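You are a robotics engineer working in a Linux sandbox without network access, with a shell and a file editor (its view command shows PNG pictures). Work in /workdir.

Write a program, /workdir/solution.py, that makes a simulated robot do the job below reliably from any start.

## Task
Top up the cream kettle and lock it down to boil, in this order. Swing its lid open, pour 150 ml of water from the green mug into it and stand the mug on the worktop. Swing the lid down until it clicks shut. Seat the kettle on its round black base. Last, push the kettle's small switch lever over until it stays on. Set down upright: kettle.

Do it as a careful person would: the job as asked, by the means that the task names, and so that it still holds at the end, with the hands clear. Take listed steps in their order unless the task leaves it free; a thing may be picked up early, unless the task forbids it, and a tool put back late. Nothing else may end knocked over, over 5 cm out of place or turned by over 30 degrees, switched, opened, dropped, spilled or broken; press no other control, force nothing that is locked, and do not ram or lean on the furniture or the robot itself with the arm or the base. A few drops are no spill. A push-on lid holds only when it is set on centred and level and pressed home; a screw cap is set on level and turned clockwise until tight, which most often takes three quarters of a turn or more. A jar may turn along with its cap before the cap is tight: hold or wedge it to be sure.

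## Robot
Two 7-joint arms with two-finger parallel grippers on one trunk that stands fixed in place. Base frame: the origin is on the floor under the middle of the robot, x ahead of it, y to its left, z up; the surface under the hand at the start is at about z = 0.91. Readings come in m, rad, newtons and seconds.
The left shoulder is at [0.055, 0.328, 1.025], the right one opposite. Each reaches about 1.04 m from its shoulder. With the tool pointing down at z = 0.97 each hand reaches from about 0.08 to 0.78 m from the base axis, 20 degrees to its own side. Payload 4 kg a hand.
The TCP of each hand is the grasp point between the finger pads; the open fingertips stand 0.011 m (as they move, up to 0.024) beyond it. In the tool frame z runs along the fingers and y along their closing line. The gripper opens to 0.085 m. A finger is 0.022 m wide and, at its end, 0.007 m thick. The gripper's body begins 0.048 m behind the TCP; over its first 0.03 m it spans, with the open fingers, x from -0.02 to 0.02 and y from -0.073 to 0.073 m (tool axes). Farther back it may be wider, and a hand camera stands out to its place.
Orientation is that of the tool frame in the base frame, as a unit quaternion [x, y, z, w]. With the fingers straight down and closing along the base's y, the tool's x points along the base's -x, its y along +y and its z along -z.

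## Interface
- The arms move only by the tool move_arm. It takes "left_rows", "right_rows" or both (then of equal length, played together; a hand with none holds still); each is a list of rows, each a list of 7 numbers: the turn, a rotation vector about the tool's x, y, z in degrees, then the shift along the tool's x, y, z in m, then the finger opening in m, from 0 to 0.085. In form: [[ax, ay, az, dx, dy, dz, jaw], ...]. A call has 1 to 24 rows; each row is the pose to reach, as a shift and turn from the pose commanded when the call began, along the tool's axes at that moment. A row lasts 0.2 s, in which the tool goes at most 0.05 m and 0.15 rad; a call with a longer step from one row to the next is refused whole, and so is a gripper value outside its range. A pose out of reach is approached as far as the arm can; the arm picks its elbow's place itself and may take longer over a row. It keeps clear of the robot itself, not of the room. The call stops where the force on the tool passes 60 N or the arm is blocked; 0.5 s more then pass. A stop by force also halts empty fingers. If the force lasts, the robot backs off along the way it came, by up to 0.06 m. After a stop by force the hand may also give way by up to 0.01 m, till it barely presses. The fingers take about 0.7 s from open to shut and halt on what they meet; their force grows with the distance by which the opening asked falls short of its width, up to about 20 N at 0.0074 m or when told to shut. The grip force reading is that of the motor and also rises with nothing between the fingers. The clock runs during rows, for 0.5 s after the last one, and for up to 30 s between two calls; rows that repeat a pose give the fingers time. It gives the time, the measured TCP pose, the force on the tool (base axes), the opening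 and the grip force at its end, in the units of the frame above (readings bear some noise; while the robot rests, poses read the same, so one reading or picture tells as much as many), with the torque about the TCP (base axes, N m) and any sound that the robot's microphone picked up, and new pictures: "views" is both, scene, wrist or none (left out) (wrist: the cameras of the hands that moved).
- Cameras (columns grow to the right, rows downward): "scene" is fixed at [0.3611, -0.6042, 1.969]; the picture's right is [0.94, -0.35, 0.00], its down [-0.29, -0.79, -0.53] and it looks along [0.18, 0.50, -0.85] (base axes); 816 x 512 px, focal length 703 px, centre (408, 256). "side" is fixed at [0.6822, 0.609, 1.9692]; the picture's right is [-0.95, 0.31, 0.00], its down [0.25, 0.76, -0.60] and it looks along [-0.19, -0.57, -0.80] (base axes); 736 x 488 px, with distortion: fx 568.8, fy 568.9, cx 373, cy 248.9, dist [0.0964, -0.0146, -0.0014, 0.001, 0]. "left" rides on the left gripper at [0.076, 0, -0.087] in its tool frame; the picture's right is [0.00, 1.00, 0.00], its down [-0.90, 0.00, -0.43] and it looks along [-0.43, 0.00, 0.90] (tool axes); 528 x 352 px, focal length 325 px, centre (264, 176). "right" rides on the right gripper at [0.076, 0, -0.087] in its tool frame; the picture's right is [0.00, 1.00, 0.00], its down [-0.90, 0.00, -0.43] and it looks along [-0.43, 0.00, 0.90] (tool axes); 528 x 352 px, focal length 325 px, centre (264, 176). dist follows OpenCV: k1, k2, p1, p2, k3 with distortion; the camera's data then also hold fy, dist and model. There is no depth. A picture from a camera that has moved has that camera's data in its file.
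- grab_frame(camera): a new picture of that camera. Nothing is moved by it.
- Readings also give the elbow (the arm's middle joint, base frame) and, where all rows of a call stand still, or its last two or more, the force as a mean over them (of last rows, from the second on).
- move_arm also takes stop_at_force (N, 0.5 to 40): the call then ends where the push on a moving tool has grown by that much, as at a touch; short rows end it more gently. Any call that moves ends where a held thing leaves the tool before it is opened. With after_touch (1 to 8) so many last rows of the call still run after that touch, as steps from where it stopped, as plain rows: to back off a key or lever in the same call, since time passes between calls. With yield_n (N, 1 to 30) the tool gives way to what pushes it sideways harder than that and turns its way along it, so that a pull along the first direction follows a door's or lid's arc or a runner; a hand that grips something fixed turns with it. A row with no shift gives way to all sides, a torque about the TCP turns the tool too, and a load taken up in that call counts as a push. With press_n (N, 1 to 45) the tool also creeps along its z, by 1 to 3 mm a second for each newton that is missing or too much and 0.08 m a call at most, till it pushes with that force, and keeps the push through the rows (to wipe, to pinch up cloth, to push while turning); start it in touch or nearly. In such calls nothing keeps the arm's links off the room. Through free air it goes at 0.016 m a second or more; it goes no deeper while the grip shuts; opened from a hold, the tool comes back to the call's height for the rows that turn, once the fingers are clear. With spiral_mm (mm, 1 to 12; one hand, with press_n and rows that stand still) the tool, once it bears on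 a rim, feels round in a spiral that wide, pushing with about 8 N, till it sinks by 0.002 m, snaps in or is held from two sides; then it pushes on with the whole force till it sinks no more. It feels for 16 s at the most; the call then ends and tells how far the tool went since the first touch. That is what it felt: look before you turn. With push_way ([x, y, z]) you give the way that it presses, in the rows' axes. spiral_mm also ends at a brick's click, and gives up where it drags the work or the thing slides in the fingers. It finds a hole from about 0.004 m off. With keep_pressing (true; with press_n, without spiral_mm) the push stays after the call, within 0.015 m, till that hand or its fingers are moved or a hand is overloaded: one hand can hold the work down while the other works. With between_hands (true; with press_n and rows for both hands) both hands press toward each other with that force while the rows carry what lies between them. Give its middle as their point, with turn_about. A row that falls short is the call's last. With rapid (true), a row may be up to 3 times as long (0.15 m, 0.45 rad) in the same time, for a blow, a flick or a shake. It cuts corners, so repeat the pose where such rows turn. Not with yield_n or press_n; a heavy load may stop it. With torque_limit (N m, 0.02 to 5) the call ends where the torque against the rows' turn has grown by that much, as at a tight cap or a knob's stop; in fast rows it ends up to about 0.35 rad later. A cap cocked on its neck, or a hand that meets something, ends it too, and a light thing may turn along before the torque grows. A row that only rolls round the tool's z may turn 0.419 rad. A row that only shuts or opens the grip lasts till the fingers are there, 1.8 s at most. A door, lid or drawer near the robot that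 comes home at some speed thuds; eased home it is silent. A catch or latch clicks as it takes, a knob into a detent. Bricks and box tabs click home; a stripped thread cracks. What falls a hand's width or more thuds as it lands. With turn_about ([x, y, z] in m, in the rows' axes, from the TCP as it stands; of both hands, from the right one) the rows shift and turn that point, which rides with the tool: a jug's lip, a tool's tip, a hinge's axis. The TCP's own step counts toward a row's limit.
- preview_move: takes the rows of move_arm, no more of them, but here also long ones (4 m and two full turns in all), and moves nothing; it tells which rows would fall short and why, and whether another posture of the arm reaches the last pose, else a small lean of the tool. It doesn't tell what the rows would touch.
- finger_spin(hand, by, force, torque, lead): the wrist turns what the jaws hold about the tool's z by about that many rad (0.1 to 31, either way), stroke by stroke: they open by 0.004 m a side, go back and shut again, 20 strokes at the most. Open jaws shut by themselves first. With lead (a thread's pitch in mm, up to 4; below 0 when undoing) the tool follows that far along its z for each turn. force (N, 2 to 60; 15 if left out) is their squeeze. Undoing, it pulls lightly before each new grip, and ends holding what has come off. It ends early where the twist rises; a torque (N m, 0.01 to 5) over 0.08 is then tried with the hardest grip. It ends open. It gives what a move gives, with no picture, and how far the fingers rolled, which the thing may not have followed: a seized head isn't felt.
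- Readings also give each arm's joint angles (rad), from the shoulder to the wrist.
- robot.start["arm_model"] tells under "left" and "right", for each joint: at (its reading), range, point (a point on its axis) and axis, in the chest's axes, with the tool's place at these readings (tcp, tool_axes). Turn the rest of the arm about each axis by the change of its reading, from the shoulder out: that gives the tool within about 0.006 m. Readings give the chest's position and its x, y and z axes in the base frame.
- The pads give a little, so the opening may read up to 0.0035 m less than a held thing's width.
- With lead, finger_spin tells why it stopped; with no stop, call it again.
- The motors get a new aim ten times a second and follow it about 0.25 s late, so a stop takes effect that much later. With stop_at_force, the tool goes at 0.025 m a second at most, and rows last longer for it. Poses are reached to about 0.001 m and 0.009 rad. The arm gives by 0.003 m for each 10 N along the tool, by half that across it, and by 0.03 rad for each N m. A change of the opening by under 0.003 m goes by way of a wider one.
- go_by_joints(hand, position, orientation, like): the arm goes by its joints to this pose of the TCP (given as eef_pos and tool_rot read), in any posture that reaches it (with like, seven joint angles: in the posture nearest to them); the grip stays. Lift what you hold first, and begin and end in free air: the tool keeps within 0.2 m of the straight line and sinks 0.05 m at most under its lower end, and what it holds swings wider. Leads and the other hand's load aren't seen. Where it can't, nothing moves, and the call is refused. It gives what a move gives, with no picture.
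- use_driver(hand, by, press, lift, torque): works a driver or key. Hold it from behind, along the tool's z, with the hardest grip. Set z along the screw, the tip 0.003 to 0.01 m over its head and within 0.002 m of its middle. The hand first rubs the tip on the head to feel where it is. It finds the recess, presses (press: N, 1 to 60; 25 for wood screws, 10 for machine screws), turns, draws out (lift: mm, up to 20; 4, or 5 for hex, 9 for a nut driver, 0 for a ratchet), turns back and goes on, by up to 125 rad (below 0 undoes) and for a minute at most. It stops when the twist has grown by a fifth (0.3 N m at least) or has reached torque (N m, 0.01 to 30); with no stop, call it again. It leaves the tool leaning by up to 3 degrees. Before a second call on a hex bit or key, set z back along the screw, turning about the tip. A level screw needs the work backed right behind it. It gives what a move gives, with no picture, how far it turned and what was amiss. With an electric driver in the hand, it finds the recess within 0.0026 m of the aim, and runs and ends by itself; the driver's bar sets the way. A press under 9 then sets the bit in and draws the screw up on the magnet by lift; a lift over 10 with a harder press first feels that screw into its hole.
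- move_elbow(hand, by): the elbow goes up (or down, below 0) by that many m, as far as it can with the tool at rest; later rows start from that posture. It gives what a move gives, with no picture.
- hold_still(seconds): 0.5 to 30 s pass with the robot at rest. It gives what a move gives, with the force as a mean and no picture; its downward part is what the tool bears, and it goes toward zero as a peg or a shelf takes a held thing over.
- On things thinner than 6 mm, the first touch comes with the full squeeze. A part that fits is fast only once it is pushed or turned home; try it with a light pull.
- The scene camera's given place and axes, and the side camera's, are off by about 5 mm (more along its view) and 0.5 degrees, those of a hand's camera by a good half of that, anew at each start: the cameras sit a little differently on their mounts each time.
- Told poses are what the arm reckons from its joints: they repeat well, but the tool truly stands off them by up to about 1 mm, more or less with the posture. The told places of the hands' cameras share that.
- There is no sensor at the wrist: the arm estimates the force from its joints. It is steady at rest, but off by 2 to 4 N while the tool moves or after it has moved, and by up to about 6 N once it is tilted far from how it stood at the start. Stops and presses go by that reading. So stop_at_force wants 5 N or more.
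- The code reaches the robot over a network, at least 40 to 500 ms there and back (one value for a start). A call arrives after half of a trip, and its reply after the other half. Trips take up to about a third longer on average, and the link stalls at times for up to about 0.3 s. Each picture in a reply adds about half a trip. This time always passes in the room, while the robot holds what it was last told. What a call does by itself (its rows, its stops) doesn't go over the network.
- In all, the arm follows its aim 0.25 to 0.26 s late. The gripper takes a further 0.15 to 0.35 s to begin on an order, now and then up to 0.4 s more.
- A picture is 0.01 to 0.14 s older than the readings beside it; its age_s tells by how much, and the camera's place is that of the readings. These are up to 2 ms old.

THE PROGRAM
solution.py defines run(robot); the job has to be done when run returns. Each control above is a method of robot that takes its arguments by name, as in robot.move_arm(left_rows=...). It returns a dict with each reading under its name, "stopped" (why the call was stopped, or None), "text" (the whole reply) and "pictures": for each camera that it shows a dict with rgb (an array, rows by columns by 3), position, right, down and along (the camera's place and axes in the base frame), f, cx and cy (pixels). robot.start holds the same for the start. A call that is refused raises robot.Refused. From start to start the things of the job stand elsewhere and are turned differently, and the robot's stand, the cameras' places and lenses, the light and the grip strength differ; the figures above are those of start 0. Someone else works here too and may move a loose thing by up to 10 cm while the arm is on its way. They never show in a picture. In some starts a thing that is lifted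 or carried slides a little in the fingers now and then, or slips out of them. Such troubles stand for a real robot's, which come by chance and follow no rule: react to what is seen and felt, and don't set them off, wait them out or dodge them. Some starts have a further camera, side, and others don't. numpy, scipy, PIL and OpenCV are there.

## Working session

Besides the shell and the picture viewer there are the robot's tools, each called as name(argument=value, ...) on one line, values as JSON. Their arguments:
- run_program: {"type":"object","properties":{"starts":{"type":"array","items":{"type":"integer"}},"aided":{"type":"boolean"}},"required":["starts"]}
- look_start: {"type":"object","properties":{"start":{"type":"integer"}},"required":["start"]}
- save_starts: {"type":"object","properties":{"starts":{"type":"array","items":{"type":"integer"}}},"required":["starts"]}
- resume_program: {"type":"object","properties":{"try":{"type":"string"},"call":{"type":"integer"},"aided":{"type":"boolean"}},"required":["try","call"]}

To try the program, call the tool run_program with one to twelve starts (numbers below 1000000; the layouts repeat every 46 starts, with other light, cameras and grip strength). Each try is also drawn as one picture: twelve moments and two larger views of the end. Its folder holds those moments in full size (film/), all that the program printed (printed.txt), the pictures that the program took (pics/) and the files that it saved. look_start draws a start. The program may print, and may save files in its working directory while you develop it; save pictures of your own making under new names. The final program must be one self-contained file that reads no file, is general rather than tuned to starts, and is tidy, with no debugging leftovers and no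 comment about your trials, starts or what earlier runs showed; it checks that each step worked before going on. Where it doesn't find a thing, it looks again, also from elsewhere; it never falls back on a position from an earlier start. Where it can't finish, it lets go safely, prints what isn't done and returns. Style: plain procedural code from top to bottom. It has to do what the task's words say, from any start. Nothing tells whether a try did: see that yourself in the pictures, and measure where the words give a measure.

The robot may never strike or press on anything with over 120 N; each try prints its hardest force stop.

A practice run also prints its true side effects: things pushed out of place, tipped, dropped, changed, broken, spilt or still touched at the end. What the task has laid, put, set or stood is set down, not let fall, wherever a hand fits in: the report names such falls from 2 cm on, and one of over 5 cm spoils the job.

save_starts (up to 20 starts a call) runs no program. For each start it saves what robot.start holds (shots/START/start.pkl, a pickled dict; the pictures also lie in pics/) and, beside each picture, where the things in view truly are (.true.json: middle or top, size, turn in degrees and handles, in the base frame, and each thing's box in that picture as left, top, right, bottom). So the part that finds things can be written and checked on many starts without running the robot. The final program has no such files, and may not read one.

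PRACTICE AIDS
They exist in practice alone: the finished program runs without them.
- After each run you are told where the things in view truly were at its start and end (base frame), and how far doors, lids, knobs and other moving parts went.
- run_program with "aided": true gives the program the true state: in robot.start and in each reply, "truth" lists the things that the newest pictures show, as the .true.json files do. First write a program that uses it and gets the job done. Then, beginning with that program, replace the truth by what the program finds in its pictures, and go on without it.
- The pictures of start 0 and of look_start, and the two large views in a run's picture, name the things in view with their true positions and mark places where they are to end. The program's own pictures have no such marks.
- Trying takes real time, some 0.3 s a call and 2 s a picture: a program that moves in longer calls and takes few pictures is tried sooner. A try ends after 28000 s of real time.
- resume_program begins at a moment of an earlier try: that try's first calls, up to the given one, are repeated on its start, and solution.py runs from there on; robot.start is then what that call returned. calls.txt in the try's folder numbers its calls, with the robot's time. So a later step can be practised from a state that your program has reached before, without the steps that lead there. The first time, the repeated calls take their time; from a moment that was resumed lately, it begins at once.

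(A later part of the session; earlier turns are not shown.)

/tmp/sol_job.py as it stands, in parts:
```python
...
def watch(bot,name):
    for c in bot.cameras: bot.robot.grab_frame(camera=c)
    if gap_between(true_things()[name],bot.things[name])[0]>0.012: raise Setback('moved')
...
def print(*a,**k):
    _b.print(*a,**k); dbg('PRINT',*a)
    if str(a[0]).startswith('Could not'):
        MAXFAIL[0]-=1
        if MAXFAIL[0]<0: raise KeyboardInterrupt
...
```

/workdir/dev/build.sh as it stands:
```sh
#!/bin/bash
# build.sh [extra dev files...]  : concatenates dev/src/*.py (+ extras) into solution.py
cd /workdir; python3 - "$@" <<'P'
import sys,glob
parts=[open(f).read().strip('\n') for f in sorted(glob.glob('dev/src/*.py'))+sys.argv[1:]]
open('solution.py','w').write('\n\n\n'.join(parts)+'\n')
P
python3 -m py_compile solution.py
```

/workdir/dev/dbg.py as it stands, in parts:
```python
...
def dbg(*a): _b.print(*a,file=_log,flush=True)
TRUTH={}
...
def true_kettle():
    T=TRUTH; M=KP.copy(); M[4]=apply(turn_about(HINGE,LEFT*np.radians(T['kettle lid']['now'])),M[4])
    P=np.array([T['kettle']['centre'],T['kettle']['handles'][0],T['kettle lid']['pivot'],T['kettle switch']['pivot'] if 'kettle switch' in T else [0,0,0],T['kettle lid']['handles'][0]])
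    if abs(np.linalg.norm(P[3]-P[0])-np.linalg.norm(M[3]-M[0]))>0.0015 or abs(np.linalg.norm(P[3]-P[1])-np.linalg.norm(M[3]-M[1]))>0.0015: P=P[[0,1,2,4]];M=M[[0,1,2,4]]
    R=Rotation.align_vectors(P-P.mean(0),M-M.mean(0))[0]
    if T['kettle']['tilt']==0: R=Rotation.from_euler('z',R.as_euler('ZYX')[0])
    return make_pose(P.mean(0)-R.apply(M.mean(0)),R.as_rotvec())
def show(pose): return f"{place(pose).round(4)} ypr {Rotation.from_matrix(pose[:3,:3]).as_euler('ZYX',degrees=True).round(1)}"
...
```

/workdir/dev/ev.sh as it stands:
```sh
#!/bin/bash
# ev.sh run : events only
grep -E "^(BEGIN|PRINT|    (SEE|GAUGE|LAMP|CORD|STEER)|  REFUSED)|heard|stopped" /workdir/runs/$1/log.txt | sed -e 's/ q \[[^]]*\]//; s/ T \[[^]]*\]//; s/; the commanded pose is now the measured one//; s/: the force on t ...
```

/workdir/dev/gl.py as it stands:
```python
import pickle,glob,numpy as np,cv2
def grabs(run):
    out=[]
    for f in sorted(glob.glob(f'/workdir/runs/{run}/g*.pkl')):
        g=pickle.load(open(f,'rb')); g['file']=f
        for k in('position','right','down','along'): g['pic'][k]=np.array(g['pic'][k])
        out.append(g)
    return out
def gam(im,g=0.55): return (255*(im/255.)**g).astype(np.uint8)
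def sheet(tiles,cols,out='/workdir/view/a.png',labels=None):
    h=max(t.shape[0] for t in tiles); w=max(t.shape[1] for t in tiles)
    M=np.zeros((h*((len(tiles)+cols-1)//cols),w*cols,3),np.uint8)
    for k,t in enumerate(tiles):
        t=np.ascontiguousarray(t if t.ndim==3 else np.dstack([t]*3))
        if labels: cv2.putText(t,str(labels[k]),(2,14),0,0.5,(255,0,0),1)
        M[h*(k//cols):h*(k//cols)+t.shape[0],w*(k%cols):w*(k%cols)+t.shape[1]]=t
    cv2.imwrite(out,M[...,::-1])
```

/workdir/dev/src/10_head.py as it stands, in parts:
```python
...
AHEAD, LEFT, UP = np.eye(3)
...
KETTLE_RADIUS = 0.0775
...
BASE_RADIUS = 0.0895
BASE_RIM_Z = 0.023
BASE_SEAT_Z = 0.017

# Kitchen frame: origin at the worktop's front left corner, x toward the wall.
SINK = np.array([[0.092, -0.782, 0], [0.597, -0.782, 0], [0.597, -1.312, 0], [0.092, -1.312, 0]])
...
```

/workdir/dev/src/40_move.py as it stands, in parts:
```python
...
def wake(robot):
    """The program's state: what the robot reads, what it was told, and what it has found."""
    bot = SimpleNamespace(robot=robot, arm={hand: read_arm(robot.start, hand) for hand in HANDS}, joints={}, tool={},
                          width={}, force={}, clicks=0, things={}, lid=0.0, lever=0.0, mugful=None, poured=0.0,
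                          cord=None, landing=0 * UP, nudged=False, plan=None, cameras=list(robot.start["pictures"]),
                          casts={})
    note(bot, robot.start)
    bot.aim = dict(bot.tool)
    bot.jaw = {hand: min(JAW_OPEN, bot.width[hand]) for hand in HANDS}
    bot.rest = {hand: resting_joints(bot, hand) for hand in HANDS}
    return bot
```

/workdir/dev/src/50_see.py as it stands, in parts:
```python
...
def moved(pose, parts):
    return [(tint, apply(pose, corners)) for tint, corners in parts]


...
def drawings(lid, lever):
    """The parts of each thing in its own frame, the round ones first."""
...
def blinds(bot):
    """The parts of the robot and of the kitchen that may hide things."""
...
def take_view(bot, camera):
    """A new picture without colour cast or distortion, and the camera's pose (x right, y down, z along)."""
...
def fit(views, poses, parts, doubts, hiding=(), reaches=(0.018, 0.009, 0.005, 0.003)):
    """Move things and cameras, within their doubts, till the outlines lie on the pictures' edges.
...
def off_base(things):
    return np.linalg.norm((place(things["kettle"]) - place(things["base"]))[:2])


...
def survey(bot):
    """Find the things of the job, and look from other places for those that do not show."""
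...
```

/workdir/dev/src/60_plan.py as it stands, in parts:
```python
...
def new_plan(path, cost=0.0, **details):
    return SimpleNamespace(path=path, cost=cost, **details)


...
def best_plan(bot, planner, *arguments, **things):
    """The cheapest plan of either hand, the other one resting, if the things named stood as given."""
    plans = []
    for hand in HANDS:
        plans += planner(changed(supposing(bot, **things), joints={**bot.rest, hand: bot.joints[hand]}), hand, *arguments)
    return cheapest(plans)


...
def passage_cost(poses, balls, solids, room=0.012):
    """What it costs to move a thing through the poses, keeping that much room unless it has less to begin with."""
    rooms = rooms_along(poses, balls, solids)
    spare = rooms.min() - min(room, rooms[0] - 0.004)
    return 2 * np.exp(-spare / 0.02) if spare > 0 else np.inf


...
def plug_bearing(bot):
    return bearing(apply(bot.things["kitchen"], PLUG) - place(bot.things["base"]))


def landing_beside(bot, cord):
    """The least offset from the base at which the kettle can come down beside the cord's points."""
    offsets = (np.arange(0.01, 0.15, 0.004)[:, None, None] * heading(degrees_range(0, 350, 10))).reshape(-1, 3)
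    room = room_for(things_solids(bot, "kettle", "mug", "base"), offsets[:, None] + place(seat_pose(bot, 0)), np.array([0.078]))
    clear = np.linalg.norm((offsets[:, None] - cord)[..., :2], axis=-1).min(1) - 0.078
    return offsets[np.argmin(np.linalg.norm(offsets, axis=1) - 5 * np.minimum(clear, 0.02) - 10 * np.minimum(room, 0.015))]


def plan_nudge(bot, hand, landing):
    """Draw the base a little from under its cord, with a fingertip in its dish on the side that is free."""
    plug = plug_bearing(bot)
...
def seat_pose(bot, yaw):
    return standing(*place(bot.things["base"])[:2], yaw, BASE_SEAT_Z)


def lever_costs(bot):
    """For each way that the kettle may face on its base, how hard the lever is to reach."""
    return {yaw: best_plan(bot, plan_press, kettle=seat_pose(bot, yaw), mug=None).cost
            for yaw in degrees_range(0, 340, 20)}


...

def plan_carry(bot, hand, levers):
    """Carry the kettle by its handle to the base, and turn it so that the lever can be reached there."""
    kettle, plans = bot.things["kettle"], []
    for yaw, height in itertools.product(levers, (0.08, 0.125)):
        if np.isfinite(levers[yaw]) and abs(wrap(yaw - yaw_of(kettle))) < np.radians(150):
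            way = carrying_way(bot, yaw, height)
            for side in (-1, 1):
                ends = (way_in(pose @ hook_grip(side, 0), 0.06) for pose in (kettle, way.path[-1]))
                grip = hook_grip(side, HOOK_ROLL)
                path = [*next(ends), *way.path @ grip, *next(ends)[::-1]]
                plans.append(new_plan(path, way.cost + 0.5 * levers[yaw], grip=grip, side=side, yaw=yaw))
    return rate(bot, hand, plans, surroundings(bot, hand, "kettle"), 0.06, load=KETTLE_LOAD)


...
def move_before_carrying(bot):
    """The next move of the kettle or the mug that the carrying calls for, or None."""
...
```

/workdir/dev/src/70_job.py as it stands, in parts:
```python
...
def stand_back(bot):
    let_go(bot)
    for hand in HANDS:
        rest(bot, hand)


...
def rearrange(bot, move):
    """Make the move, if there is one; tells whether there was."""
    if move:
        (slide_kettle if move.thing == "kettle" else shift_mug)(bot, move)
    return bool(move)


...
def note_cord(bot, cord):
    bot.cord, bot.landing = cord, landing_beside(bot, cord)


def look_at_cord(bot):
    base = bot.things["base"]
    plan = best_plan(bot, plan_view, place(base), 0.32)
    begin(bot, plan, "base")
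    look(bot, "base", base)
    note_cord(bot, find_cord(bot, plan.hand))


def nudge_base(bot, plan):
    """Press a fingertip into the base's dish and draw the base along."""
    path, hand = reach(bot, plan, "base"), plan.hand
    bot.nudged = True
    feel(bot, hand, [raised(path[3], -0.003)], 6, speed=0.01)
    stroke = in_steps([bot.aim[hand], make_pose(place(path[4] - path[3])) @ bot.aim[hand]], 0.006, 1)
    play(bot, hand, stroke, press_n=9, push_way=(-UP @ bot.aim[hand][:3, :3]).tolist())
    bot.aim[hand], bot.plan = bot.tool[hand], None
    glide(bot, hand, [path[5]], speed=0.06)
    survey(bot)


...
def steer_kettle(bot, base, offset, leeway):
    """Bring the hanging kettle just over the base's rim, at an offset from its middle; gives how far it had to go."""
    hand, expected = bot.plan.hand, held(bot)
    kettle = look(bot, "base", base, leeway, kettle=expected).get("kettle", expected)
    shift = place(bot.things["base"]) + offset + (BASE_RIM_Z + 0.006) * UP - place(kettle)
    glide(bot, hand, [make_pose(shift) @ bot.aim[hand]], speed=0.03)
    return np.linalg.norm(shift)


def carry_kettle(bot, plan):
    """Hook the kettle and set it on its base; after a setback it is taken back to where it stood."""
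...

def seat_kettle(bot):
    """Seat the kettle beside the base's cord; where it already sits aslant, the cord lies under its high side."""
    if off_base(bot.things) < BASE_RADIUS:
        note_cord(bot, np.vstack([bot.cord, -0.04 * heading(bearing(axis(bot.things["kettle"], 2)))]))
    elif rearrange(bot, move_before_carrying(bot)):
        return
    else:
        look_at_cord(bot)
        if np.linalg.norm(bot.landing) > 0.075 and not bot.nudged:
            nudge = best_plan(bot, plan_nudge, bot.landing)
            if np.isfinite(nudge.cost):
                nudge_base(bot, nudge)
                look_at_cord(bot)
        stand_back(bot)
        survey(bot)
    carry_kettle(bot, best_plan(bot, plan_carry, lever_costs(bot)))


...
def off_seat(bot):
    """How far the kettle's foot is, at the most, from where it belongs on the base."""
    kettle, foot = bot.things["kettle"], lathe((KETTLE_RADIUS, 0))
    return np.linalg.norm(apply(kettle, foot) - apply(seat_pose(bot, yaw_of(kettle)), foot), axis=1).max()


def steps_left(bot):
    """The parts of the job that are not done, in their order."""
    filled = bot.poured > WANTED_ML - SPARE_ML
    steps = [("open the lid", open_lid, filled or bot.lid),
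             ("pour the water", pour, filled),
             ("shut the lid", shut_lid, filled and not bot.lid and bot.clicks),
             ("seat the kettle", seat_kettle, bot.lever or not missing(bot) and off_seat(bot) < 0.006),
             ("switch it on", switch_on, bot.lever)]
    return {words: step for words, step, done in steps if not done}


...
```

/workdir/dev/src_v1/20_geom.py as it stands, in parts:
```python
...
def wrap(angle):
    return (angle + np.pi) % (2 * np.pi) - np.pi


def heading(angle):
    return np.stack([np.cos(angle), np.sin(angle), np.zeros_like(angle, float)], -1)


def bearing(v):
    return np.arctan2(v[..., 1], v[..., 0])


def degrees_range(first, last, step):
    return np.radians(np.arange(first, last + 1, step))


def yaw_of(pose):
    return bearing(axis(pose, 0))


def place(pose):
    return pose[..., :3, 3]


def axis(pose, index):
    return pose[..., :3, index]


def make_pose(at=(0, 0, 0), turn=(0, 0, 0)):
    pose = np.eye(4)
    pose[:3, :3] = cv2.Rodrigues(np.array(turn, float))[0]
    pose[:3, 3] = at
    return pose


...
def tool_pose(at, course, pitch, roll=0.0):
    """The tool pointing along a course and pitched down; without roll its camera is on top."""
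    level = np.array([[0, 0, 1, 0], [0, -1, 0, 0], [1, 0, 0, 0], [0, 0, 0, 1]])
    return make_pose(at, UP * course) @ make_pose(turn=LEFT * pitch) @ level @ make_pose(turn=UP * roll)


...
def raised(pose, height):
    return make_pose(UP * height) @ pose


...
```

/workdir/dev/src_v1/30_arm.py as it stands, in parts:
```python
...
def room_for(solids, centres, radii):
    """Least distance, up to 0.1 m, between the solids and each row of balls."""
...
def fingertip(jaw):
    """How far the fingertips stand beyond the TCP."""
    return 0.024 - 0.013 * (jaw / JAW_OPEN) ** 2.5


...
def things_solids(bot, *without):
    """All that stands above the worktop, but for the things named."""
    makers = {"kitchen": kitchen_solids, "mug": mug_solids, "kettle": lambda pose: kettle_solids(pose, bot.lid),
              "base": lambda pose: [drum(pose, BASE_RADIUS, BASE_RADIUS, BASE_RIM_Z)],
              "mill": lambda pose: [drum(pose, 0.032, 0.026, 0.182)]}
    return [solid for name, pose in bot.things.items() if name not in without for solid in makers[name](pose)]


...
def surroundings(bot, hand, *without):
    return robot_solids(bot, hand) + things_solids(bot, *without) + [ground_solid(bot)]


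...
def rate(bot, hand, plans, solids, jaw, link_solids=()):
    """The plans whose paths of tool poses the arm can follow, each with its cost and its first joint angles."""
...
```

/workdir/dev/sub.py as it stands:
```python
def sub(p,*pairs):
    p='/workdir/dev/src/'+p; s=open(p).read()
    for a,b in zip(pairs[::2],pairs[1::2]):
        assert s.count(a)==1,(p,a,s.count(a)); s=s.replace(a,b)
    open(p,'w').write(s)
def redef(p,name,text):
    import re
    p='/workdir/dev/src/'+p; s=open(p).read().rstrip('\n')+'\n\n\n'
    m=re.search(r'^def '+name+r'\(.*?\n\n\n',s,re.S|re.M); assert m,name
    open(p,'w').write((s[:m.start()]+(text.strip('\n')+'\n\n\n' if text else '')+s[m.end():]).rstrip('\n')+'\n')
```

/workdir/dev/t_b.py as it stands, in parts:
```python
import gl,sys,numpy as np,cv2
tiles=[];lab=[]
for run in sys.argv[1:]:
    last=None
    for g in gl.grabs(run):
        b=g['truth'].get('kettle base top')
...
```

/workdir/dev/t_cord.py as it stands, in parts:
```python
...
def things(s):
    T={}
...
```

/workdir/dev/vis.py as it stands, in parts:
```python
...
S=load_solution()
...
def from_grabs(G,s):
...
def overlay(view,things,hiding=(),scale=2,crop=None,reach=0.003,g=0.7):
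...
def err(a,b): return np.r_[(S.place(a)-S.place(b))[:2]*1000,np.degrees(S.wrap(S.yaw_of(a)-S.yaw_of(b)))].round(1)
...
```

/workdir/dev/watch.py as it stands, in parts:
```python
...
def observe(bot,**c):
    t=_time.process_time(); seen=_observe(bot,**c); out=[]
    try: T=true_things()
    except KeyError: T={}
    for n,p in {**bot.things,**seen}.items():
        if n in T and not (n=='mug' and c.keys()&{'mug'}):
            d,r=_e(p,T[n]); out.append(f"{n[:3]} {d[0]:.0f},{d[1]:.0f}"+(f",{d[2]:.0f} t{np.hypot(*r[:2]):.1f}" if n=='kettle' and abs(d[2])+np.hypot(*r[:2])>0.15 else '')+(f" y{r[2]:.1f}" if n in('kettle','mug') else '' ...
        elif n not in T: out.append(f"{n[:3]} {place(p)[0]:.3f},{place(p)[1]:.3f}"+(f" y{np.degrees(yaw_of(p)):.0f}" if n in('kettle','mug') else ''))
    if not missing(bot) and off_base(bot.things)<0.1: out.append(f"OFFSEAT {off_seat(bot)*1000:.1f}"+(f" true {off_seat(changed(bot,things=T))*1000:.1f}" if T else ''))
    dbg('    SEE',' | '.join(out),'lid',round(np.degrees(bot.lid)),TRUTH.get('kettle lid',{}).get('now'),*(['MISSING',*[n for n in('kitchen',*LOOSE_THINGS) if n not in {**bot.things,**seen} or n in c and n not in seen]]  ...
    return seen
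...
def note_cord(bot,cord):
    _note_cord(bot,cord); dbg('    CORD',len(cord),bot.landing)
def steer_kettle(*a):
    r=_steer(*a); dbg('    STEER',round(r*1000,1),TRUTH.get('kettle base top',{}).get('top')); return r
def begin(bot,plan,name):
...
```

```bash
cd /workdir/dev; cp -r src src_v2; python3 - <<'EOF'
from sub import *
redef('60_plan.py','landing_beside','''
def landing_beside(bot, cord):
    """The least offset from the base, rather on the near side, at which the kettle can come down beside the cord."""
    offsets = (np.arange(0.01, 0.15, 0.004)[:, None, None] * heading(degrees_range(0, 350, 10))).reshape(-1, 3)
    room = room_for(things_solids(bot, "kettle", "mug", "base"), offsets[:, None] + place(seat_pose(bot, 0)),
                    np.array([KETTLE_RADIUS]))
    clear = np.linalg.norm(offsets[:, None] - cord, axis=-1).min(1) - KETTLE_RADIUS
    costs = np.linalg.norm(offsets, axis=1) + 0.15 * offsets[:, 0]
    return offsets[np.argmin(costs - 5 * np.minimum(clear, 0.02) - 10 * np.minimum(room, 0.015))]
''')
redef('60_plan.py','plan_nudge','''
def plan_nudge(bot, hand):
    """Swing the base a little from under its cord, about the cord's end, with a fingertip in the free side of its dish."""
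    plug, seat = plug_bearing(bot), seat_pose(bot, 0)
    side = np.sign(wrap(bearing(bot.landing) - plug))
    swung = np.interp(np.linalg.norm(bot.landing), [0.04, 0.1], [42, 0])
    hitch, drift, stroke = heading(plug + side * np.radians(swung + np.array([50, 105, 125])))
    first = place(seat) + 0.06 * hitch
    cost = passage_cost([seat, make_pose(0.045 * drift) @ seat], np.array([[0, 0, 0, BASE_RADIUS]]),
                        things_solids(bot, "base"), 0.005)
    plans = []
    for course, pitch in itertools.product(degrees_range(0, 330, 30), np.radians([45, 60, 75])):
        a, b = (tool_pose(tip, course, pitch) @ make_pose([0.011, 0, -fingertip(0)]) for tip in (first, first + 0.068 * stroke))
        plans.append(new_plan([raised(a, 0.12), raised(a, 0.06), raised(a, 0.008), a, b, raised(b, 0.1)],
                              cost + 2 * np.cos(pitch)))
    return rate(bot, hand, plans, surroundings(bot, hand, "base"), 0)
''')
sub('60_plan.py','def plan_carry(bot, hand, levers):','def plan_carry(bot, hand, levers, heights=(0.08, 0.125)):','itertools.product(levers, (0.08, 0.125))','itertools.product(levers, heights)')
sub('70_job.py','    bot.nudged = True\n','    bot.nudges += 1\n')
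sub('40_move.py','nudged=False','nudges=0')
redef('70_job.py','seat_kettle','''
def clear_base(bot):
    """See how the cord lies, and nudge the base where the cord runs right across it."""
    look_at_cord(bot)
    while np.linalg.norm(bot.landing) > 0.05 and bot.nudges < 2:
        plan = best_plan(bot, plan_nudge)
        if not np.isfinite(plan.cost):
            break
        nudge_base(bot, plan)
        look_at_cord(bot)
    stand_back(bot)
    survey(bot)


def seat_kettle(bot):
    """Bring the kettle to its seat from the worktop, from the base's rim, or from the cord under its high side."""
    kettle = bot.things["kettle"]
    if off_base(bot.things) > BASE_RADIUS:
        if rearrange(bot, move_before_carrying(bot)):
            return
        clear_base(bot)
        plan = best_plan(bot, plan_carry, lever_costs(bot))
    elif off_base(bot.things) > 0.008:
        bot.landing = 0 * UP
        plan = best_plan(bot, plan_carry, {yaw_of(kettle): 0}, [HOVER_Z])
    else:
        note_cord(bot, np.vstack([bot.cord, -0.04 * heading(bearing(axis(kettle, 2)))]))
        plan = best_plan(bot, plan_carry, lever_costs(bot))
    carry_kettle(bot, plan)
''')
sub('70_job.py','(BASE_RIM_Z + 0.006) * UP','HOVER_Z * UP','off_seat(bot) < 0.006','off_seat(bot) < 0.009')
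sub('10_head.py','BASE_SEAT_Z = 0.017\n','BASE_SEAT_Z = 0.017\nHOVER_Z = 0.028\n')
EOF
python3 - <<'EOF'
p='/workdir/dev/watch.py'; s=open(p).read()
s=s.replace("dbg('    STEER',round(r*1000,1),TRUTH.get('kettle base top',{}).get('top'))","dbg('    STEER',round(r*1000,1),_tb(),show(true_kettle()) if TRUTH else '')")
s=s.replace("dbg('    CORD',len(cord),bot.landing)","dbg('    CORD',len(cord),bot.landing,round(1000*np.linalg.norm(bot.landing)),_tb())")
s=s.replace("""if T else ''))
    dbg""","""+' '+show(T['kettle'])+_tb() if T else ''))
    dbg""")
s+='''def _tb():
    b=TRUTH.get('kettle base top'); return f" B{b['top']} {b['yaw']}" if b else ''
'''
open(p,'w').write(s)
EOF
printf 'MAXFAIL[0]=2\nPRESET.update(poured=150,clicks=1)\nTRIES=6\n' > /tmp/seat.py; ./build.sh dev/dbg.py dev/spyrun.py dev/watch.py /tmp/seat.py; grep -n OFFSEAT watch.py
```

```text
13:    if not missing(bot) and off_base(bot.things)<0.1: out.append(f"OFFSEAT {off_seat(bot)*1000:.1f}"+(f" true {off_seat(changed(bot,things=T))*1000:.1f}" +' '+show(T['kettle'])+_tb() if T else ''))
```

run_program(starts=[2,33,18,13], aided=true)

```text
start 2: the program ran to its end; ended at 164 s after 117 calls; force stops 0; side effects: kettle base was pushed out of place; picture: runs/023_start2/film.png
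truly, at the start (base frame, m): kettle lid middle [0.77, -0.38, 1.109], turned to -0.0 degrees (shut 0.0, open 82.0); mug middle [0.524, 0.213, 0.957], turned 46.0 degrees; kettle middle [0.786, -0.356, 1.008], turned 58.0 degrees; left kitchen unit worktop top [0.638, -0.097, 0.91], turned -90.0 degrees; kettle base top [0.772, 0.141, 0.927], turned -132.0 degrees; kettle switch middle [0.88, -0.387, 0.932], turned to -0.0 degrees (shut 0.0, open 14.0); microwave power dial middle [0.46, 0.427, 1.044], turned to 180.0 degrees (shut 0.0, open 180.0); microwave timer dial middle [0.46, 0.427, 0.947], turned to 0.0 degrees (shut 0.0, open 300.0); microwave door middle [0.488, 0.656, 0.991], turned to 0.0 degrees (shut 0.0, open 100.0)
truly, at the end (base frame, m): kettle lid middle [0.77, -0.38, 1.109], turned to -0.0 degrees (shut 0.0, open 82.0); mug middle [0.524, 0.213, 0.957], turned 46.0 degrees; kettle middle [0.786, -0.356, 1.008], turned 58.0 degrees; left kitchen unit worktop top [0.638, -0.097, 0.91], turned -90.0 degrees; kettle base top [0.808, 0.223, 0.927], turned -77.0 degrees; kettle switch middle [0.88, -0.387, 0.932], turned to -0.0 degrees (shut 0.0, open 14.0); microwave power dial middle [0.46, 0.427, 1.044], turned to 180.0 degrees (shut 0.0, open 180.0); microwave timer dial middle [0.46, 0.427, 0.947], turned to 0.0 degrees (shut 0.0, open 300.0); microwave door middle [0.488, 0.656, 0.991], turned to 0.0 degrees (shut 0.0, open 100.0)
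truly, parts that move: kettle lid turns from 0 (shut) to 82 (open) degrees: -0 at the start, -0 to -0 on the way, -0 at the end; kettle switch turns from 0 (shut) to 14 (open) degrees: -0 at the start, -0 to -0 on the way, -0 at the end; microwave power dial turns from 0 (shut) to 180 (open) degrees: 180 at the start, 180 to 180 on the way, 180 at the end; microwave timer dial turns from 0 (shut) to 300 (open) degrees: 0 at the start, 0 to 0 on the way, 0 at the end; microwave door turns from 0 (shut) to 100 (open) degrees: 0 at the start, 0 to 0 on the way, 0 at the end
Could not seat the kettle: neither hand can get at the kettle
Could not seat the kettle: neither hand can get at the kettle
Could not seat the kettle: neither hand can get at the kettle
dev abort

start 33: the program ran to its end; ended at 511 s after 294 calls; force stops 0; side effects: kettle base was pushed out of place; picture: runs/023_start33/film.png
truly, at the start (base frame, m): kettle lid middle [0.486, -0.177, 1.109], turned to -0.0 degrees (shut 0.0, open 82.0); mug middle [0.574, 0.303, 0.957], turned 132.0 degrees; kettle middle [0.512, -0.188, 1.008], turned -22.0 degrees; left kitchen unit worktop top [0.638, 0.003, 0.91], turned -90.0 degrees; kettle base top [0.799, 0.271, 0.927], turned -162.0 degrees; kettle switch middle [0.498, -0.286, 0.932], turned to -0.0 degrees (shut 0.0, open 14.0); microwave power dial middle [0.46, 0.527, 1.044], turned to 180.0 degrees (shut 0.0, open 180.0); microwave timer dial middle [0.46, 0.527, 0.947], turned to 0.0 degrees (shut 0.0, open 300.0)
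truly, at the end (base frame, m): kettle lid middle [0.712, 0.262, 1.128], turned to -0.0 degrees (shut 0.0, open 82.0); mug middle [0.463, 0.252, 0.957], turned 133.0 degrees; kettle middle [0.73, 0.243, 1.027], turned -55.0 degrees; left kitchen unit worktop top [0.638, 0.003, 0.91], turned -90.0 degrees; kettle switch middle [0.666, 0.172, 0.946], turned to 0.0 degrees (shut 0.0, open 14.0); microwave power dial middle [0.46, 0.527, 1.044], turned to 180.0 degrees (shut 0.0, open 180.0); microwave timer dial middle [0.46, 0.527, 0.947], turned to 0.0 degrees (shut 0.0, open 300.0)
truly, parts that move: kettle lid turns from 0 (shut) to 82 (open) degrees: -0 at the start, -0 to -0 on the way, -0 at the end; kettle switch turns from 0 (shut) to 14 (open) degrees: -0 at the start, -0 to -0 on the way, 0 at the end; microwave power dial turns from 0 (shut) to 180 (open) degrees: 180 at the start, 180 to 180 on the way, 180 at the end; microwave timer dial turns from 0 (shut) to 300 (open) degrees: 0 at the start, 0 to 0 on the way, 0 at the end
Could not seat the kettle: neither hand can get at the kettle
Not done: switch it on

start 18: the program ran to its end; ended at 264 s after 152 calls; force stops 0; side effects: none; picture: runs/023_start18/film.png
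truly, at the start (base frame, m): kettle lid middle [0.804, -0.245, 1.109], turned to -0.0 degrees (shut 0.0, open 82.0); mug middle [0.539, 0.032, 0.957], turned 79.0 degrees; kettle middle [0.776, -0.24, 1.008], turned 171.0 degrees; left kitchen unit worktop top [0.588, -0.047, 0.91], turned -90.0 degrees; kettle base top [0.808, 0.084, 0.927], turned 2.0 degrees; kettle switch middle [0.768, -0.141, 0.932], turned to -0.0 degrees (shut 0.0, open 14.0); microwave power dial middle [0.41, 0.477, 1.044], turned to 180.0 degrees (shut 0.0, open 180.0); microwave timer dial middle [0.41, 0.477, 0.947], turned to 0.0 degrees (shut 0.0, open 300.0); microwave door middle [0.438, 0.706, 0.991], turned to 0.0 degrees (shut 0.0, open 100.0)
truly, at the end (base frame, m): kettle lid middle [0.794, 0.08, 1.128], turned to -0.0 degrees (shut 0.0, open 82.0); mug middle [0.377, -0.243, 0.957], turned 78.0 degrees; kettle middle [0.786, 0.053, 1.028], turned -116.0 degrees; left kitchen unit worktop top [0.588, -0.047, 0.91], turned -90.0 degrees; kettle switch middle [0.695, 0.072, 0.937], turned to 14.0 degrees (shut 0.0, open 14.0); microwave power dial middle [0.41, 0.477, 1.044], turned to 180.0 degrees (shut 0.0, open 180.0); microwave timer dial middle [0.41, 0.477, 0.947], turned to 0.0 degrees (shut 0.0, open 300.0); microwave door middle [0.438, 0.706, 0.991], turned to 0.0 degrees (shut 0.0, open 100.0)
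truly, parts that move: kettle lid turns from 0 (shut) to 82 (open) degrees: -0 at the start, -0 to -0 on the way, -0 at the end; kettle switch turns from 0 (shut) to 14 (open) degrees: -0 at the start, -0 to 14 on the way, 14 at the end; microwave power dial turns from 0 (shut) to 180 (open) degrees: 180 at the start, 180 to 180 on the way, 180 at the end; microwave timer dial turns from 0 (shut) to 300 (open) degrees: 0 at the start, 0 to 0 on the way, 0 at the end; microwave door turns from 0 (shut) to 100 (open) degrees: 0 at the start, 0 to 0 on the way, 0 at the end
Done, with 150 ml poured.

start 13: the program ran to its end; ended at 294 s after 183 calls; force stops 0; side effects: kettle base was pushed out of place; picture: runs/023_start13/film.png
truly, at the start (base frame, m): kettle lid middle [0.623, -0.276, 1.109], turned to -0.0 degrees (shut 0.0, open 82.0); mug middle [0.447, 0.22, 0.957], turned 132.0 degrees; kettle middle [0.613, -0.302, 1.008], turned -111.0 degrees; left kitchen unit worktop top [0.588, -0.097, 0.91], turned -90.0 degrees; kettle base top [0.642, 0.0, 0.927], turned -64.0 degrees; kettle switch middle [0.514, -0.29, 0.932], turned to -0.0 degrees (shut 0.0, open 14.0); microwave power dial middle [0.41, 0.427, 1.044], turned to 180.0 degrees (shut 0.0, open 180.0); microwave timer dial middle [0.41, 0.427, 0.947], turned to 0.0 degrees (shut 0.0, open 300.0); microwave door middle [0.438, 0.656, 0.991], turned to 0.0 degrees (shut 0.0, open 100.0)
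truly, at the end (base frame, m): kettle lid middle [0.612, 0.066, 1.128], turned to -0.0 degrees (shut 0.0, open 82.0); mug middle [0.447, 0.22, 0.957], turned 132.0 degrees; kettle middle [0.616, 0.034, 1.028], turned -81.0 degrees; left kitchen unit worktop top [0.588, -0.097, 0.91], turned -90.0 degrees; kettle switch middle [0.526, -0.008, 0.945], turned to 14.0 degrees (shut 0.0, open 14.0); microwave power dial middle [0.41, 0.427, 1.044], turned to 180.0 degrees (shut 0.0, open 180.0); microwave timer dial middle [0.41, 0.427, 0.947], turned to 0.0 degrees (shut 0.0, open 300.0); microwave door middle [0.438, 0.656, 0.991], turned to 0.0 degrees (shut 0.0, open 100.0)
truly, parts that move: kettle lid turns from 0 (shut) to 82 (open) degrees: -0 at the start, -0 to -0 on the way, -0 at the end; kettle switch turns from 0 (shut) to 14 (open) degrees: -0 at the start, -0 to 14 on the way, 14 at the end; microwave power dial turns from 0 (shut) to 180 (open) degrees: 180 at the start, 180 to 180 on the way, 180 at the end; microwave timer dial turns from 0 (shut) to 300 (open) degrees: 0 at the start, 0 to 0 on the way, 0 at the end; microwave door turns from 0 (shut) to 100 (open) degrees: 0 at the start, 0 to 0 on the way, 0 at the end; tap spout turns from 0 (shut) to 60 (open) degrees: 0 at the start, 0 to 0 on the way, 0 at the end
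Done, with 150 ml poured.
```

```bash
cd /workdir/dev; cat > st.sh <<'EOF'
#!/bin/bash
for r in "$@"; do echo "== $r"; ./ev.sh $r 400 | awk '/OFFSEAT/{l=$0; next} /BEGIN|PRINT/{if(l)print l; l=""} /STEER/{l=""} /BEGIN (nudge|carry|switch|slide|take)|CORD|STEER|PRINT|MISSING|stopped|LAMP/{print}' | sed -e 's/SEE kit.*| ket/ket/; s/ lid 0 -*0.0 0..s//' | cut -c1-190; done
EOF
chmod +x st.sh; ./st.sh 023_start2 023_start33 023_start18 023_start13; python3 t_b.py 023_start2 023_start33 023_start18 023_start13 >/dev/null
```

```text
== 023_start2
 CORD 248 [0.072 0.0604 0. ] 94 B[0.772, 0.141, 0.927] -132.0
BEGIN nudge_base left 2.8
 CORD 226 [0.0476 0.0567 0. ] 74 B[0.793, 0.18, 0.927] -103.0
BEGIN nudge_base left 2.9
 CORD 153 [0.0475 0.0399 0. ] 62 B[0.808, 0.223, 0.927] -77.0
BEGIN carry_kettle - inf
PRINT Could not seat the kettle: neither hand can get at the kettle
 CORD 158 [0.0475 0.0399 0. ] 62 B[0.808, 0.223, 0.927] -77.0
BEGIN carry_kettle - inf
PRINT Could not seat the kettle: neither hand can get at the kettle
 CORD 126 [0.027 0.0468 0. ] 54 B[0.808, 0.223, 0.927] -77.0
BEGIN carry_kettle - inf
PRINT Could not seat the kettle: neither hand can get at the kettle
== 023_start33
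BEGIN slide_kettle right 4.1
 CORD 176 [-0.0846 -0.0308 0. ] 90 B[0.799, 0.271, 0.927] -162.0
BEGIN nudge_base left 2.8
 #56 127.1 (282) mo feel<nudge_base l [0.7781, 0.2194, 0.955] F [-2.3, -0.2, 0.1] w 0.0 31.3 stopped in row 6 (left hand) touch; the commanded pose now lies on the row's line, as far along a
 CORD 119 [-0.0468 -0.027 0. ] 54 B[0.749, 0.269, 0.927] 178.0
BEGIN carry_kettle - inf
PRINT Could not seat the kettle: neither hand can get at the kettle
BEGIN take_mug left 3.0
 CORD 142 [-0.0468 -0.027 0. ] 54 B[0.749, 0.269, 0.927] 178.0
BEGIN nudge_base left 2.2
 #131 251.2 (580) mo feel<nudge_base l [0.7193, 0.2261, 0.9547] F [-0.5, -0.9, 0.7] w 0.0 29.1 stopped in row 6 (left hand) touch; the commanded pose now lies on the row's line, as far along
 CORD 1 [-0.0217 0.0038 0. ] 22 B[0.702, 0.277, 0.927] 152.0
BEGIN carry_kettle left 2.1
 STEER 53.8 B[0.702, 0.277, 0.927] 152.0 [0.6835 0.2871 0.9405] ypr [-63.8 1.1 -1.2]
 STEER 24.2 B[0.702, 0.277, 0.927] 152.0 [0.7073 0.2834 0.9418] ypr [-63.7 1.3 -1.1]
 STEER 0.5 B[0.702, 0.277, 0.927] 152.0 [0.7067 0.2828 0.9413] ypr [-63.5 1.3 -1.3]
 ket 2,4,-0 t1.0 y1.0 | bas 8,0 | OFFSEAT 11.2 true 12.5 [0.7117 0.2814 0.9298] ypr [-59.6 0.4 3. ] B[0.702, 0.277, 0.927] 152.0
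BEGIN carry_kettle left 1.2
 STEER 16.4 B[0.702, 0.277, 0.927] 152.0 [0.7204 0.2772 0.9432] ypr [-60.7 3.3 -0.3]
 STEER 7.5 B[0.702, 0.277, 0.927] 152.0 [0.7279 0.2762 0.9443] ypr [-60.9 3.4 -0. ]
 STEER 10.5 B[0.702, 0.277, 0.927] 152.0 [0.7369 0.2744 0.9444] ypr [-60.9 3.7 -0.5]
 STEER 24.8 B[0.702, 0.277, 0.927] 152.0 [0.7588 0.2594 0.943 ] ypr [-61.1 3.5 -0.2]
 STEER 44.3 B[0.702, 0.277, 0.927] 152.0 [0.7228 0.2724 0.9398] ypr [-62.8 1.4 0.7]
 ket 2,4,-1 t0.9 y1.4 | bas 12,0 | OFFSEAT 16.9 true 26.4 [0.7247 0.2713 0.9327] ypr [-57.9 -1.7 4.9] B[0.702, 0.277, 0.927] 152.0
BEGIN carry_kettle left 1.4
 STEER 5.9 B[0.702, 0.277, 0.927] 152.0 [0.7126 0.2798 0.9435] ypr [-60.2 3.5 -0.6]
 STEER 1.5 B[0.702, 0.277, 0.927] 152.0 [0.7127 0.2806 0.9433] ypr [-60.3 3.4 -0.7]
PRINT Not done: switch it on
== 023_start18
BEGIN slide_kettle right 7.5
BEGIN take_mug left 6.9
 CORD 180 [-0.0758 0.0904 0. ] 118 B[0.808, 0.084, 0.927] 2.0
BEGIN carry_kettle left 5.3
 STEER 53.1 B[0.808, 0.084, 0.927] 2.0 [0.7316 0.1748 0.9375] ypr [-121.8 -0. -1.4]
 STEER 117.3 B[0.808, 0.084, 0.927] 2.0 [0.8042 0.0876 0.9384] ypr [-122.2 0.1 -2.7]
 STEER 3.9 B[0.808, 0.084, 0.927] 2.0 [0.8064 0.0854 0.9392] ypr [-122.3 0. -2.7]
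 ket 2,2,-1 t1.0 y0.5 | bas 2,0 | OFFSEAT 8.0 true 9.2 [0.8049 0.0789 0.93 ] ypr [-116.3 0.1 3. ] B[0.808, 0.084, 0.927] 2.0
BEGIN switch_on right 0.7
 LAMP True
 ket -1,1,-0 t0.8 y0.5 | bas 0,-1 | OFFSEAT 8.9 true 9.2 [0.8049 0.0789 0.93 ] ypr [-116.3 0.1 3. ] B[0.808, 0.084, 0.927] 2.0
PRINT Done, with 150 ml poured.
== 023_start13
BEGIN slide_kettle right 3.1
 CORD 265 [-0.017 0.0965 0. ] 98 B[0.642, 0.0, 0.927] -64.0
BEGIN nudge_base left 2.6
 CORD 214 [-0.028 0.0771 0. ] 82 B[0.623, 0.046, 0.927] -46.0
BEGIN nudge_base left 2.2
 CORD 130 [-0.0212 0.0583 0. ] 62 B[0.607, 0.089, 0.927] -23.0
BEGIN carry_kettle left 3.8
 STEER 53.3 B[0.607, 0.089, 0.927] -23.0 [0.5846 0.1483 0.9388] ypr [-82.2 -0.2 -1.3]
 STEER 60.8 B[0.609, 0.075, 0.927] -24.0 [0.6027 0.0901 0.9386] ypr [-82.1 0. -1.5]
 STEER 16.1 B[0.609, 0.075, 0.927] -24.0 [0.6083 0.0762 0.9395] ypr [-82.2 0.2 -1.4]
 STEER 12.6 B[0.609, 0.075, 0.927] -24.0 [0.6097 0.0629 0.9391] ypr [-82.2 0. -1.6]
 STEER 0.8 B[0.609, 0.075, 0.927] -24.0 [0.611 0.0634 0.9391] ypr [-81.9 0. -1.7]
 ket 2,-1,-0 t0.7 y0.2 | bas 3,-16 | OFFSEAT 4.6 true 15.1 [0.6106 0.061 0.9292] ypr [-80.3 -2.4 -0.5] B[0.609, 0.075, 0.927] -24.0
BEGIN switch_on right 0.6
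 LAMP True
 ket -1,-2,1 t0.4 y0.2 | bas 0,-17 | OFFSEAT 6.0 true 15.1 [0.6106 0.061 0.9292] ypr [-80.3 -2.4 -0.5] B[0.609, 0.075, 0.927] -24.0
PRINT Done, with 150 ml poured.
```

View /workdir/view/a.png

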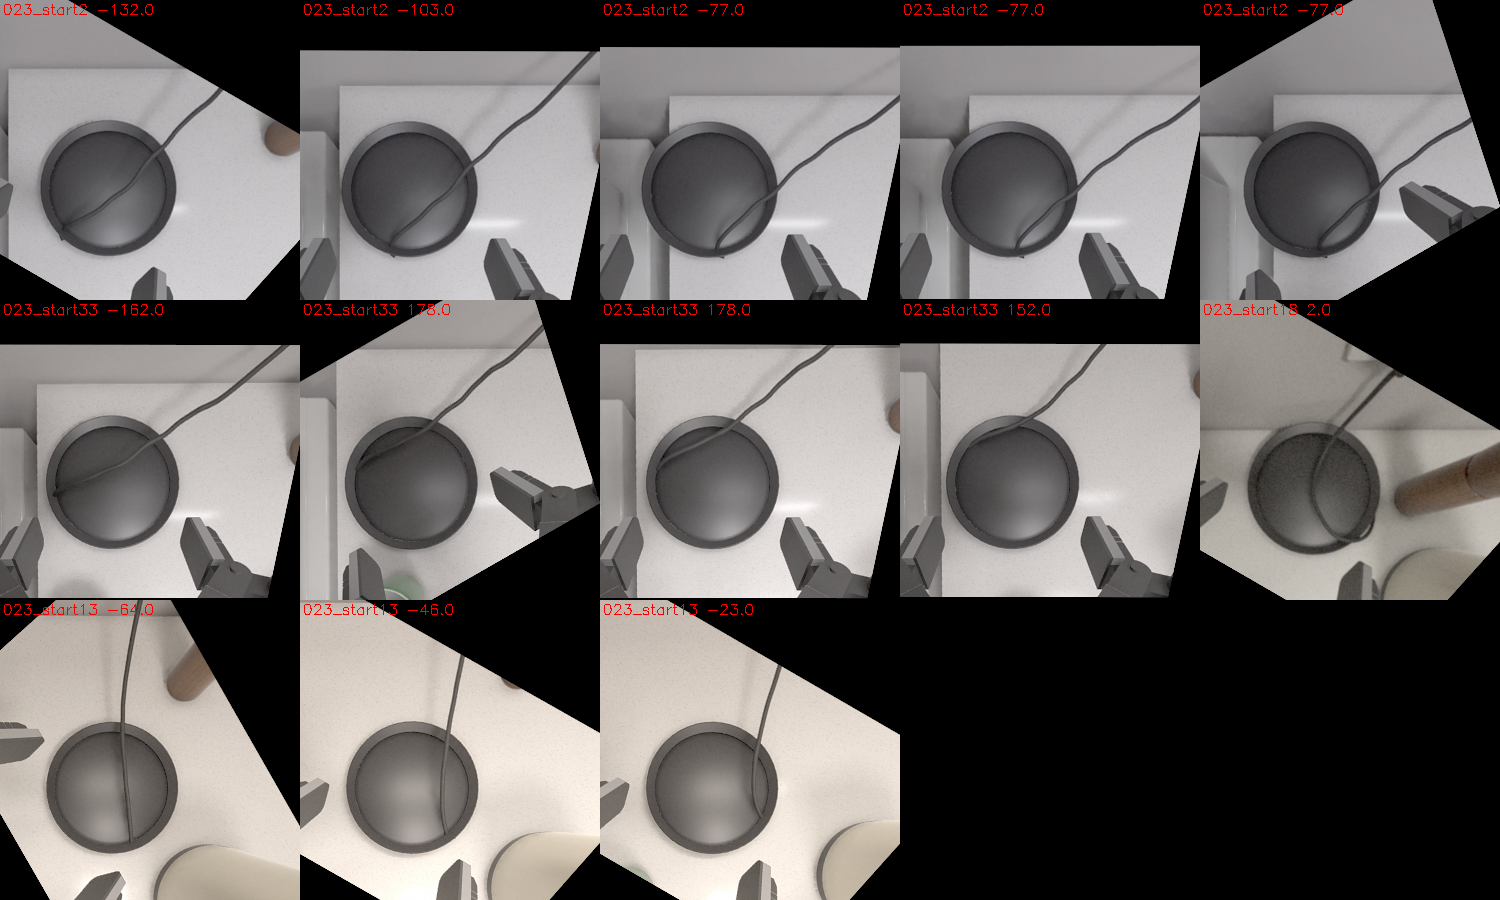

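```bash
cd /workdir/dev; ./ev.sh 023_start33 | sed -n '/carry_kettle left 2.1/,/carry_kettle left 1.4/p' | cut -c1-130; ./build.sh dev/dbg.py; cat > t_o.py <<'EOF'
# t_o.py run who nth... : replay the observations of a run offline and draw the fits
from vis import *
def groups(run):
    G=[g for g in gl.grabs(run) if g['who'][1]=='observe']; n=len({g['cam'] for g in G})
    return [G[i:i+n] for i in range(0,len(G),n)]
def setup(run,k,cams=None):
    A=groups(run); bot,T=from_grabs(A[0],0); [S.take_view(bot,c) for c in bot.cameras]; casts=bot.casts
    bot,T=from_grabs(A[k],0); bot.casts=casts; bot.things=dict(T); bot.lid=S.LID_OPEN*(S.TRUTH['kettle lid']['now']>40)
    if cams: bot.cameras=cams
    return bot,T
def draw(bot,T,size=380):
    V=[S.take_view(bot,c) for c in bot.cameras]; names=['kettle','base','mug','mill']; D=S.drawings(bot.lid,0)
    P,V,cnt=S.fit(V,[T[n] for n in names],[D[n] for n in names],[S.CARRIED_DOUBT,S.ROUND_DOUBT,S.STANDING_DOUBT,S.ROUND_DOUBT],S.blinds(bot))
    print([err(p,T[n]) for p,n in zip(P,names)],cnt.round().tolist())
    return [overlay(v,[S.moved(p,D[n]) for p,n in zip(P[:2],names)],S.blinds(bot),size,True) for v in V]
if __name__=='__main__':
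    run=sys.argv[1]; A=groups(run); ks=[k for k,a in enumerate(A) if a[-1]['truth']['kettle']['centre'][2]>1.02]; print(ks)
    tiles=[]
    for i in sys.argv[2:]: tiles+=draw(*setup(run,ks[int(i)]))
    gl.sheet(tiles,4)
EOF
python3 t_o.py 023_start33 1 3 4
```

```text
BEGIN carry_kettle left 2.1
 SEE kit 2,-1 | mug 6,6 y-0.1 | mil 9,5 | ket 6,2 y-0.3 | bas 8,4 lid 0 -0.0 0.3s
 SEE kit 2,-1 | mug 7,6 y-0.1 | mil 11,6 | ket 7,3 y-0.4 | bas 9,5 lid 0 -0.0 0.3s
 SEE kit 2,-1 | mug 2,-2 y-0.4 | mil 6,3 | ket 5,1,-2 t0.8 y0.2 | bas 3,-2 lid 82 -0.0 0.3s
 SEE kit 2,-1 | mug 5,8 y-1.2 | mil 9,8 | ket 4,-0,-3 t2.2 y0.2 | bas 7,6 lid 0 -0.0 0.2s
 STEER 53.8 B[0.702, 0.277, 0.927] 152.0 [0.6835 0.2871 0.9405] ypr [-63.8 1.1 -1.2]
 SEE kit 2,-1 | mug 5,8 y-1.2 | mil 9,7 | ket 3,-1,-4 t1.9 y0.7 | bas 8,4 lid 0 -0.0 0.2s
 STEER 24.2 B[0.702, 0.277, 0.927] 152.0 [0.7073 0.2834 0.9418] ypr [-63.7 1.3 -1.1]
 SEE kit 2,-1 | mug 5,8 y-1.2 | mil 9,8 | ket 5,0,-3 t1.7 y0.6 | bas 10,6 lid 0 -0.0 0.2s
 STEER 0.5 B[0.702, 0.277, 0.927] 152.0 [0.7067 0.2828 0.9413] ypr [-63.5 1.3 -1.3]
 SEE kit 2,-1 | mug 2,2 y0.6 | mil 5,4 | ket 2,4,-0 t1.0 y1.0 | bas 8,0 | OFFSEAT 11.2 true 12.5 [0.7117 0.2814 0.9298] ypr [-59.6
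BEGIN carry_kettle left 1.2
 SEE kit 2,-1 | mug 1,-2 y-2.2 | mil 8,6 | ket 9,6,3 t2.4 y-0.6 | bas 10,2 | OFFSEAT 17.4 true 12.5 [0.7117 0.2814 0.9298] ypr [-5
 SEE kit 2,-1 | mug 5,2 y-1.4 | mil 11,8 | ket 5,3,1 t0.4 y1.4 | bas 12,3 | OFFSEAT 9.8 true 12.5 [0.7117 0.2814 0.9298] ypr [-59.
 SEE kit 2,-1 | mug 4,1 y-1.3 | mil 10,7 | ket 8,-2,-6 t2.7 y-0.2 | bas 13,3 | OFFSEAT 9.5 true 28.2 [0.711 0.2858 0.9492] ypr [-6
 SEE kit 2,-1 | mug 2,-1 y-2.3 | mil 9,7 | ket 7,-2,-6 t2.7 y-0.2 | bas 25,-2 | OFFSEAT 16.6 true 24.8 [0.7044 0.2782 0.9472] ypr 
 STEER 16.4 B[0.702, 0.277, 0.927] 152.0 [0.7204 0.2772 0.9432] ypr [-60.7 3.3 -0.3]
 SEE kit 2,-1 | mug 2,-2 y-2.5 | mil 9,6 | ket 6,-1,-5 t2.3 y0.4 | bas 33,-2 | OFFSEAT 22.3 true 28.2 [0.7213 0.2773 0.9432] ypr [
 STEER 7.5 B[0.702, 0.277, 0.927] 152.0 [0.7279 0.2762 0.9443] ypr [-60.9 3.4 -0. ]
 SEE kit 2,-1 | mug 2,-3 y-2.5 | mil 9,6 | ket 8,-1,-5 t2.2 y0.1 | bas 43,-6 | OFFSEAT 32.1 true 33.3 [0.7271 0.2757 0.9441] ypr [
 STEER 10.5 B[0.702, 0.277, 0.927] 152.0 [0.7369 0.2744 0.9444] ypr [-60.9 3.7 -0.5]
 SEE kit 2,-1 | mug 2,-4 y-1.7 | mil 8,5 | ket 8,-1,-6 t2.1 y-0.1 | bas 63,-18 | OFFSEAT 55.3 true 41.7 [0.7369 0.2739 0.9444] ypr
 STEER 24.8 B[0.702, 0.277, 0.927] 152.0 [0.7588 0.2594 0.943 ] ypr [-61.1 3.5 -0.2]
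 SEE kit 2,-1 | mug 3,-1 y-2.3 | mil 10,7 | ket 6,3,-0 t0.6 y0.4 | bas 21,-2 | OFFSEAT 14.1 true 62.6 [0.7582 0.2584 0.9426] ypr [
 STEER 44.3 B[0.702, 0.277, 0.927] 152.0 [0.7228 0.2724 0.9398] ypr [-62.8 1.4 0.7]
 SEE kit 2,-1 | mug 2,2 y0.5 | mil 5,3 | ket 2,4,-1 t0.9 y1.4 | bas 12,0 | OFFSEAT 16.9 true 26.4 [0.7247 0.2713 0.9327] ypr [-57.
BEGIN carry_kettle left 1.4
[22, 23, 24, 25, 26, 27, 28, 29, 30, 31, 32, 33, 34, 35, 36, 37, 38, 39, 40]
[array([2.5, 1.6, 0.4]), array([7.1, 8.8, 0. ]), array([ 4.9, 10.6, -0.1]), array([9.2, 9.7, 0. ])] [[306.0, 51.0], [175.0, 0.0], [30.0, 0.0], [346.0, 12.0]]
[array([2.5, 1.7, 1. ]), array([ 8.1, 10.3,  0. ]), array([ 4.7,  5.6, -0.1]), array([9.6, 9.6, 0. ])] [[418.0, 38.0], [45.0, 2.0], [6.0, 0.0], [342.0, 16.0]]
[array([0.9, 2.1, 0.9]), array([ 6.8, -1.3,  0. ]), array([1.2, 0.8, 0.5]), array([3.3, 1.9, 0. ])] [[799.0, 75.0], [315.0, 9.0], [464.0, 48.0], [467.0, 17.0]]
```

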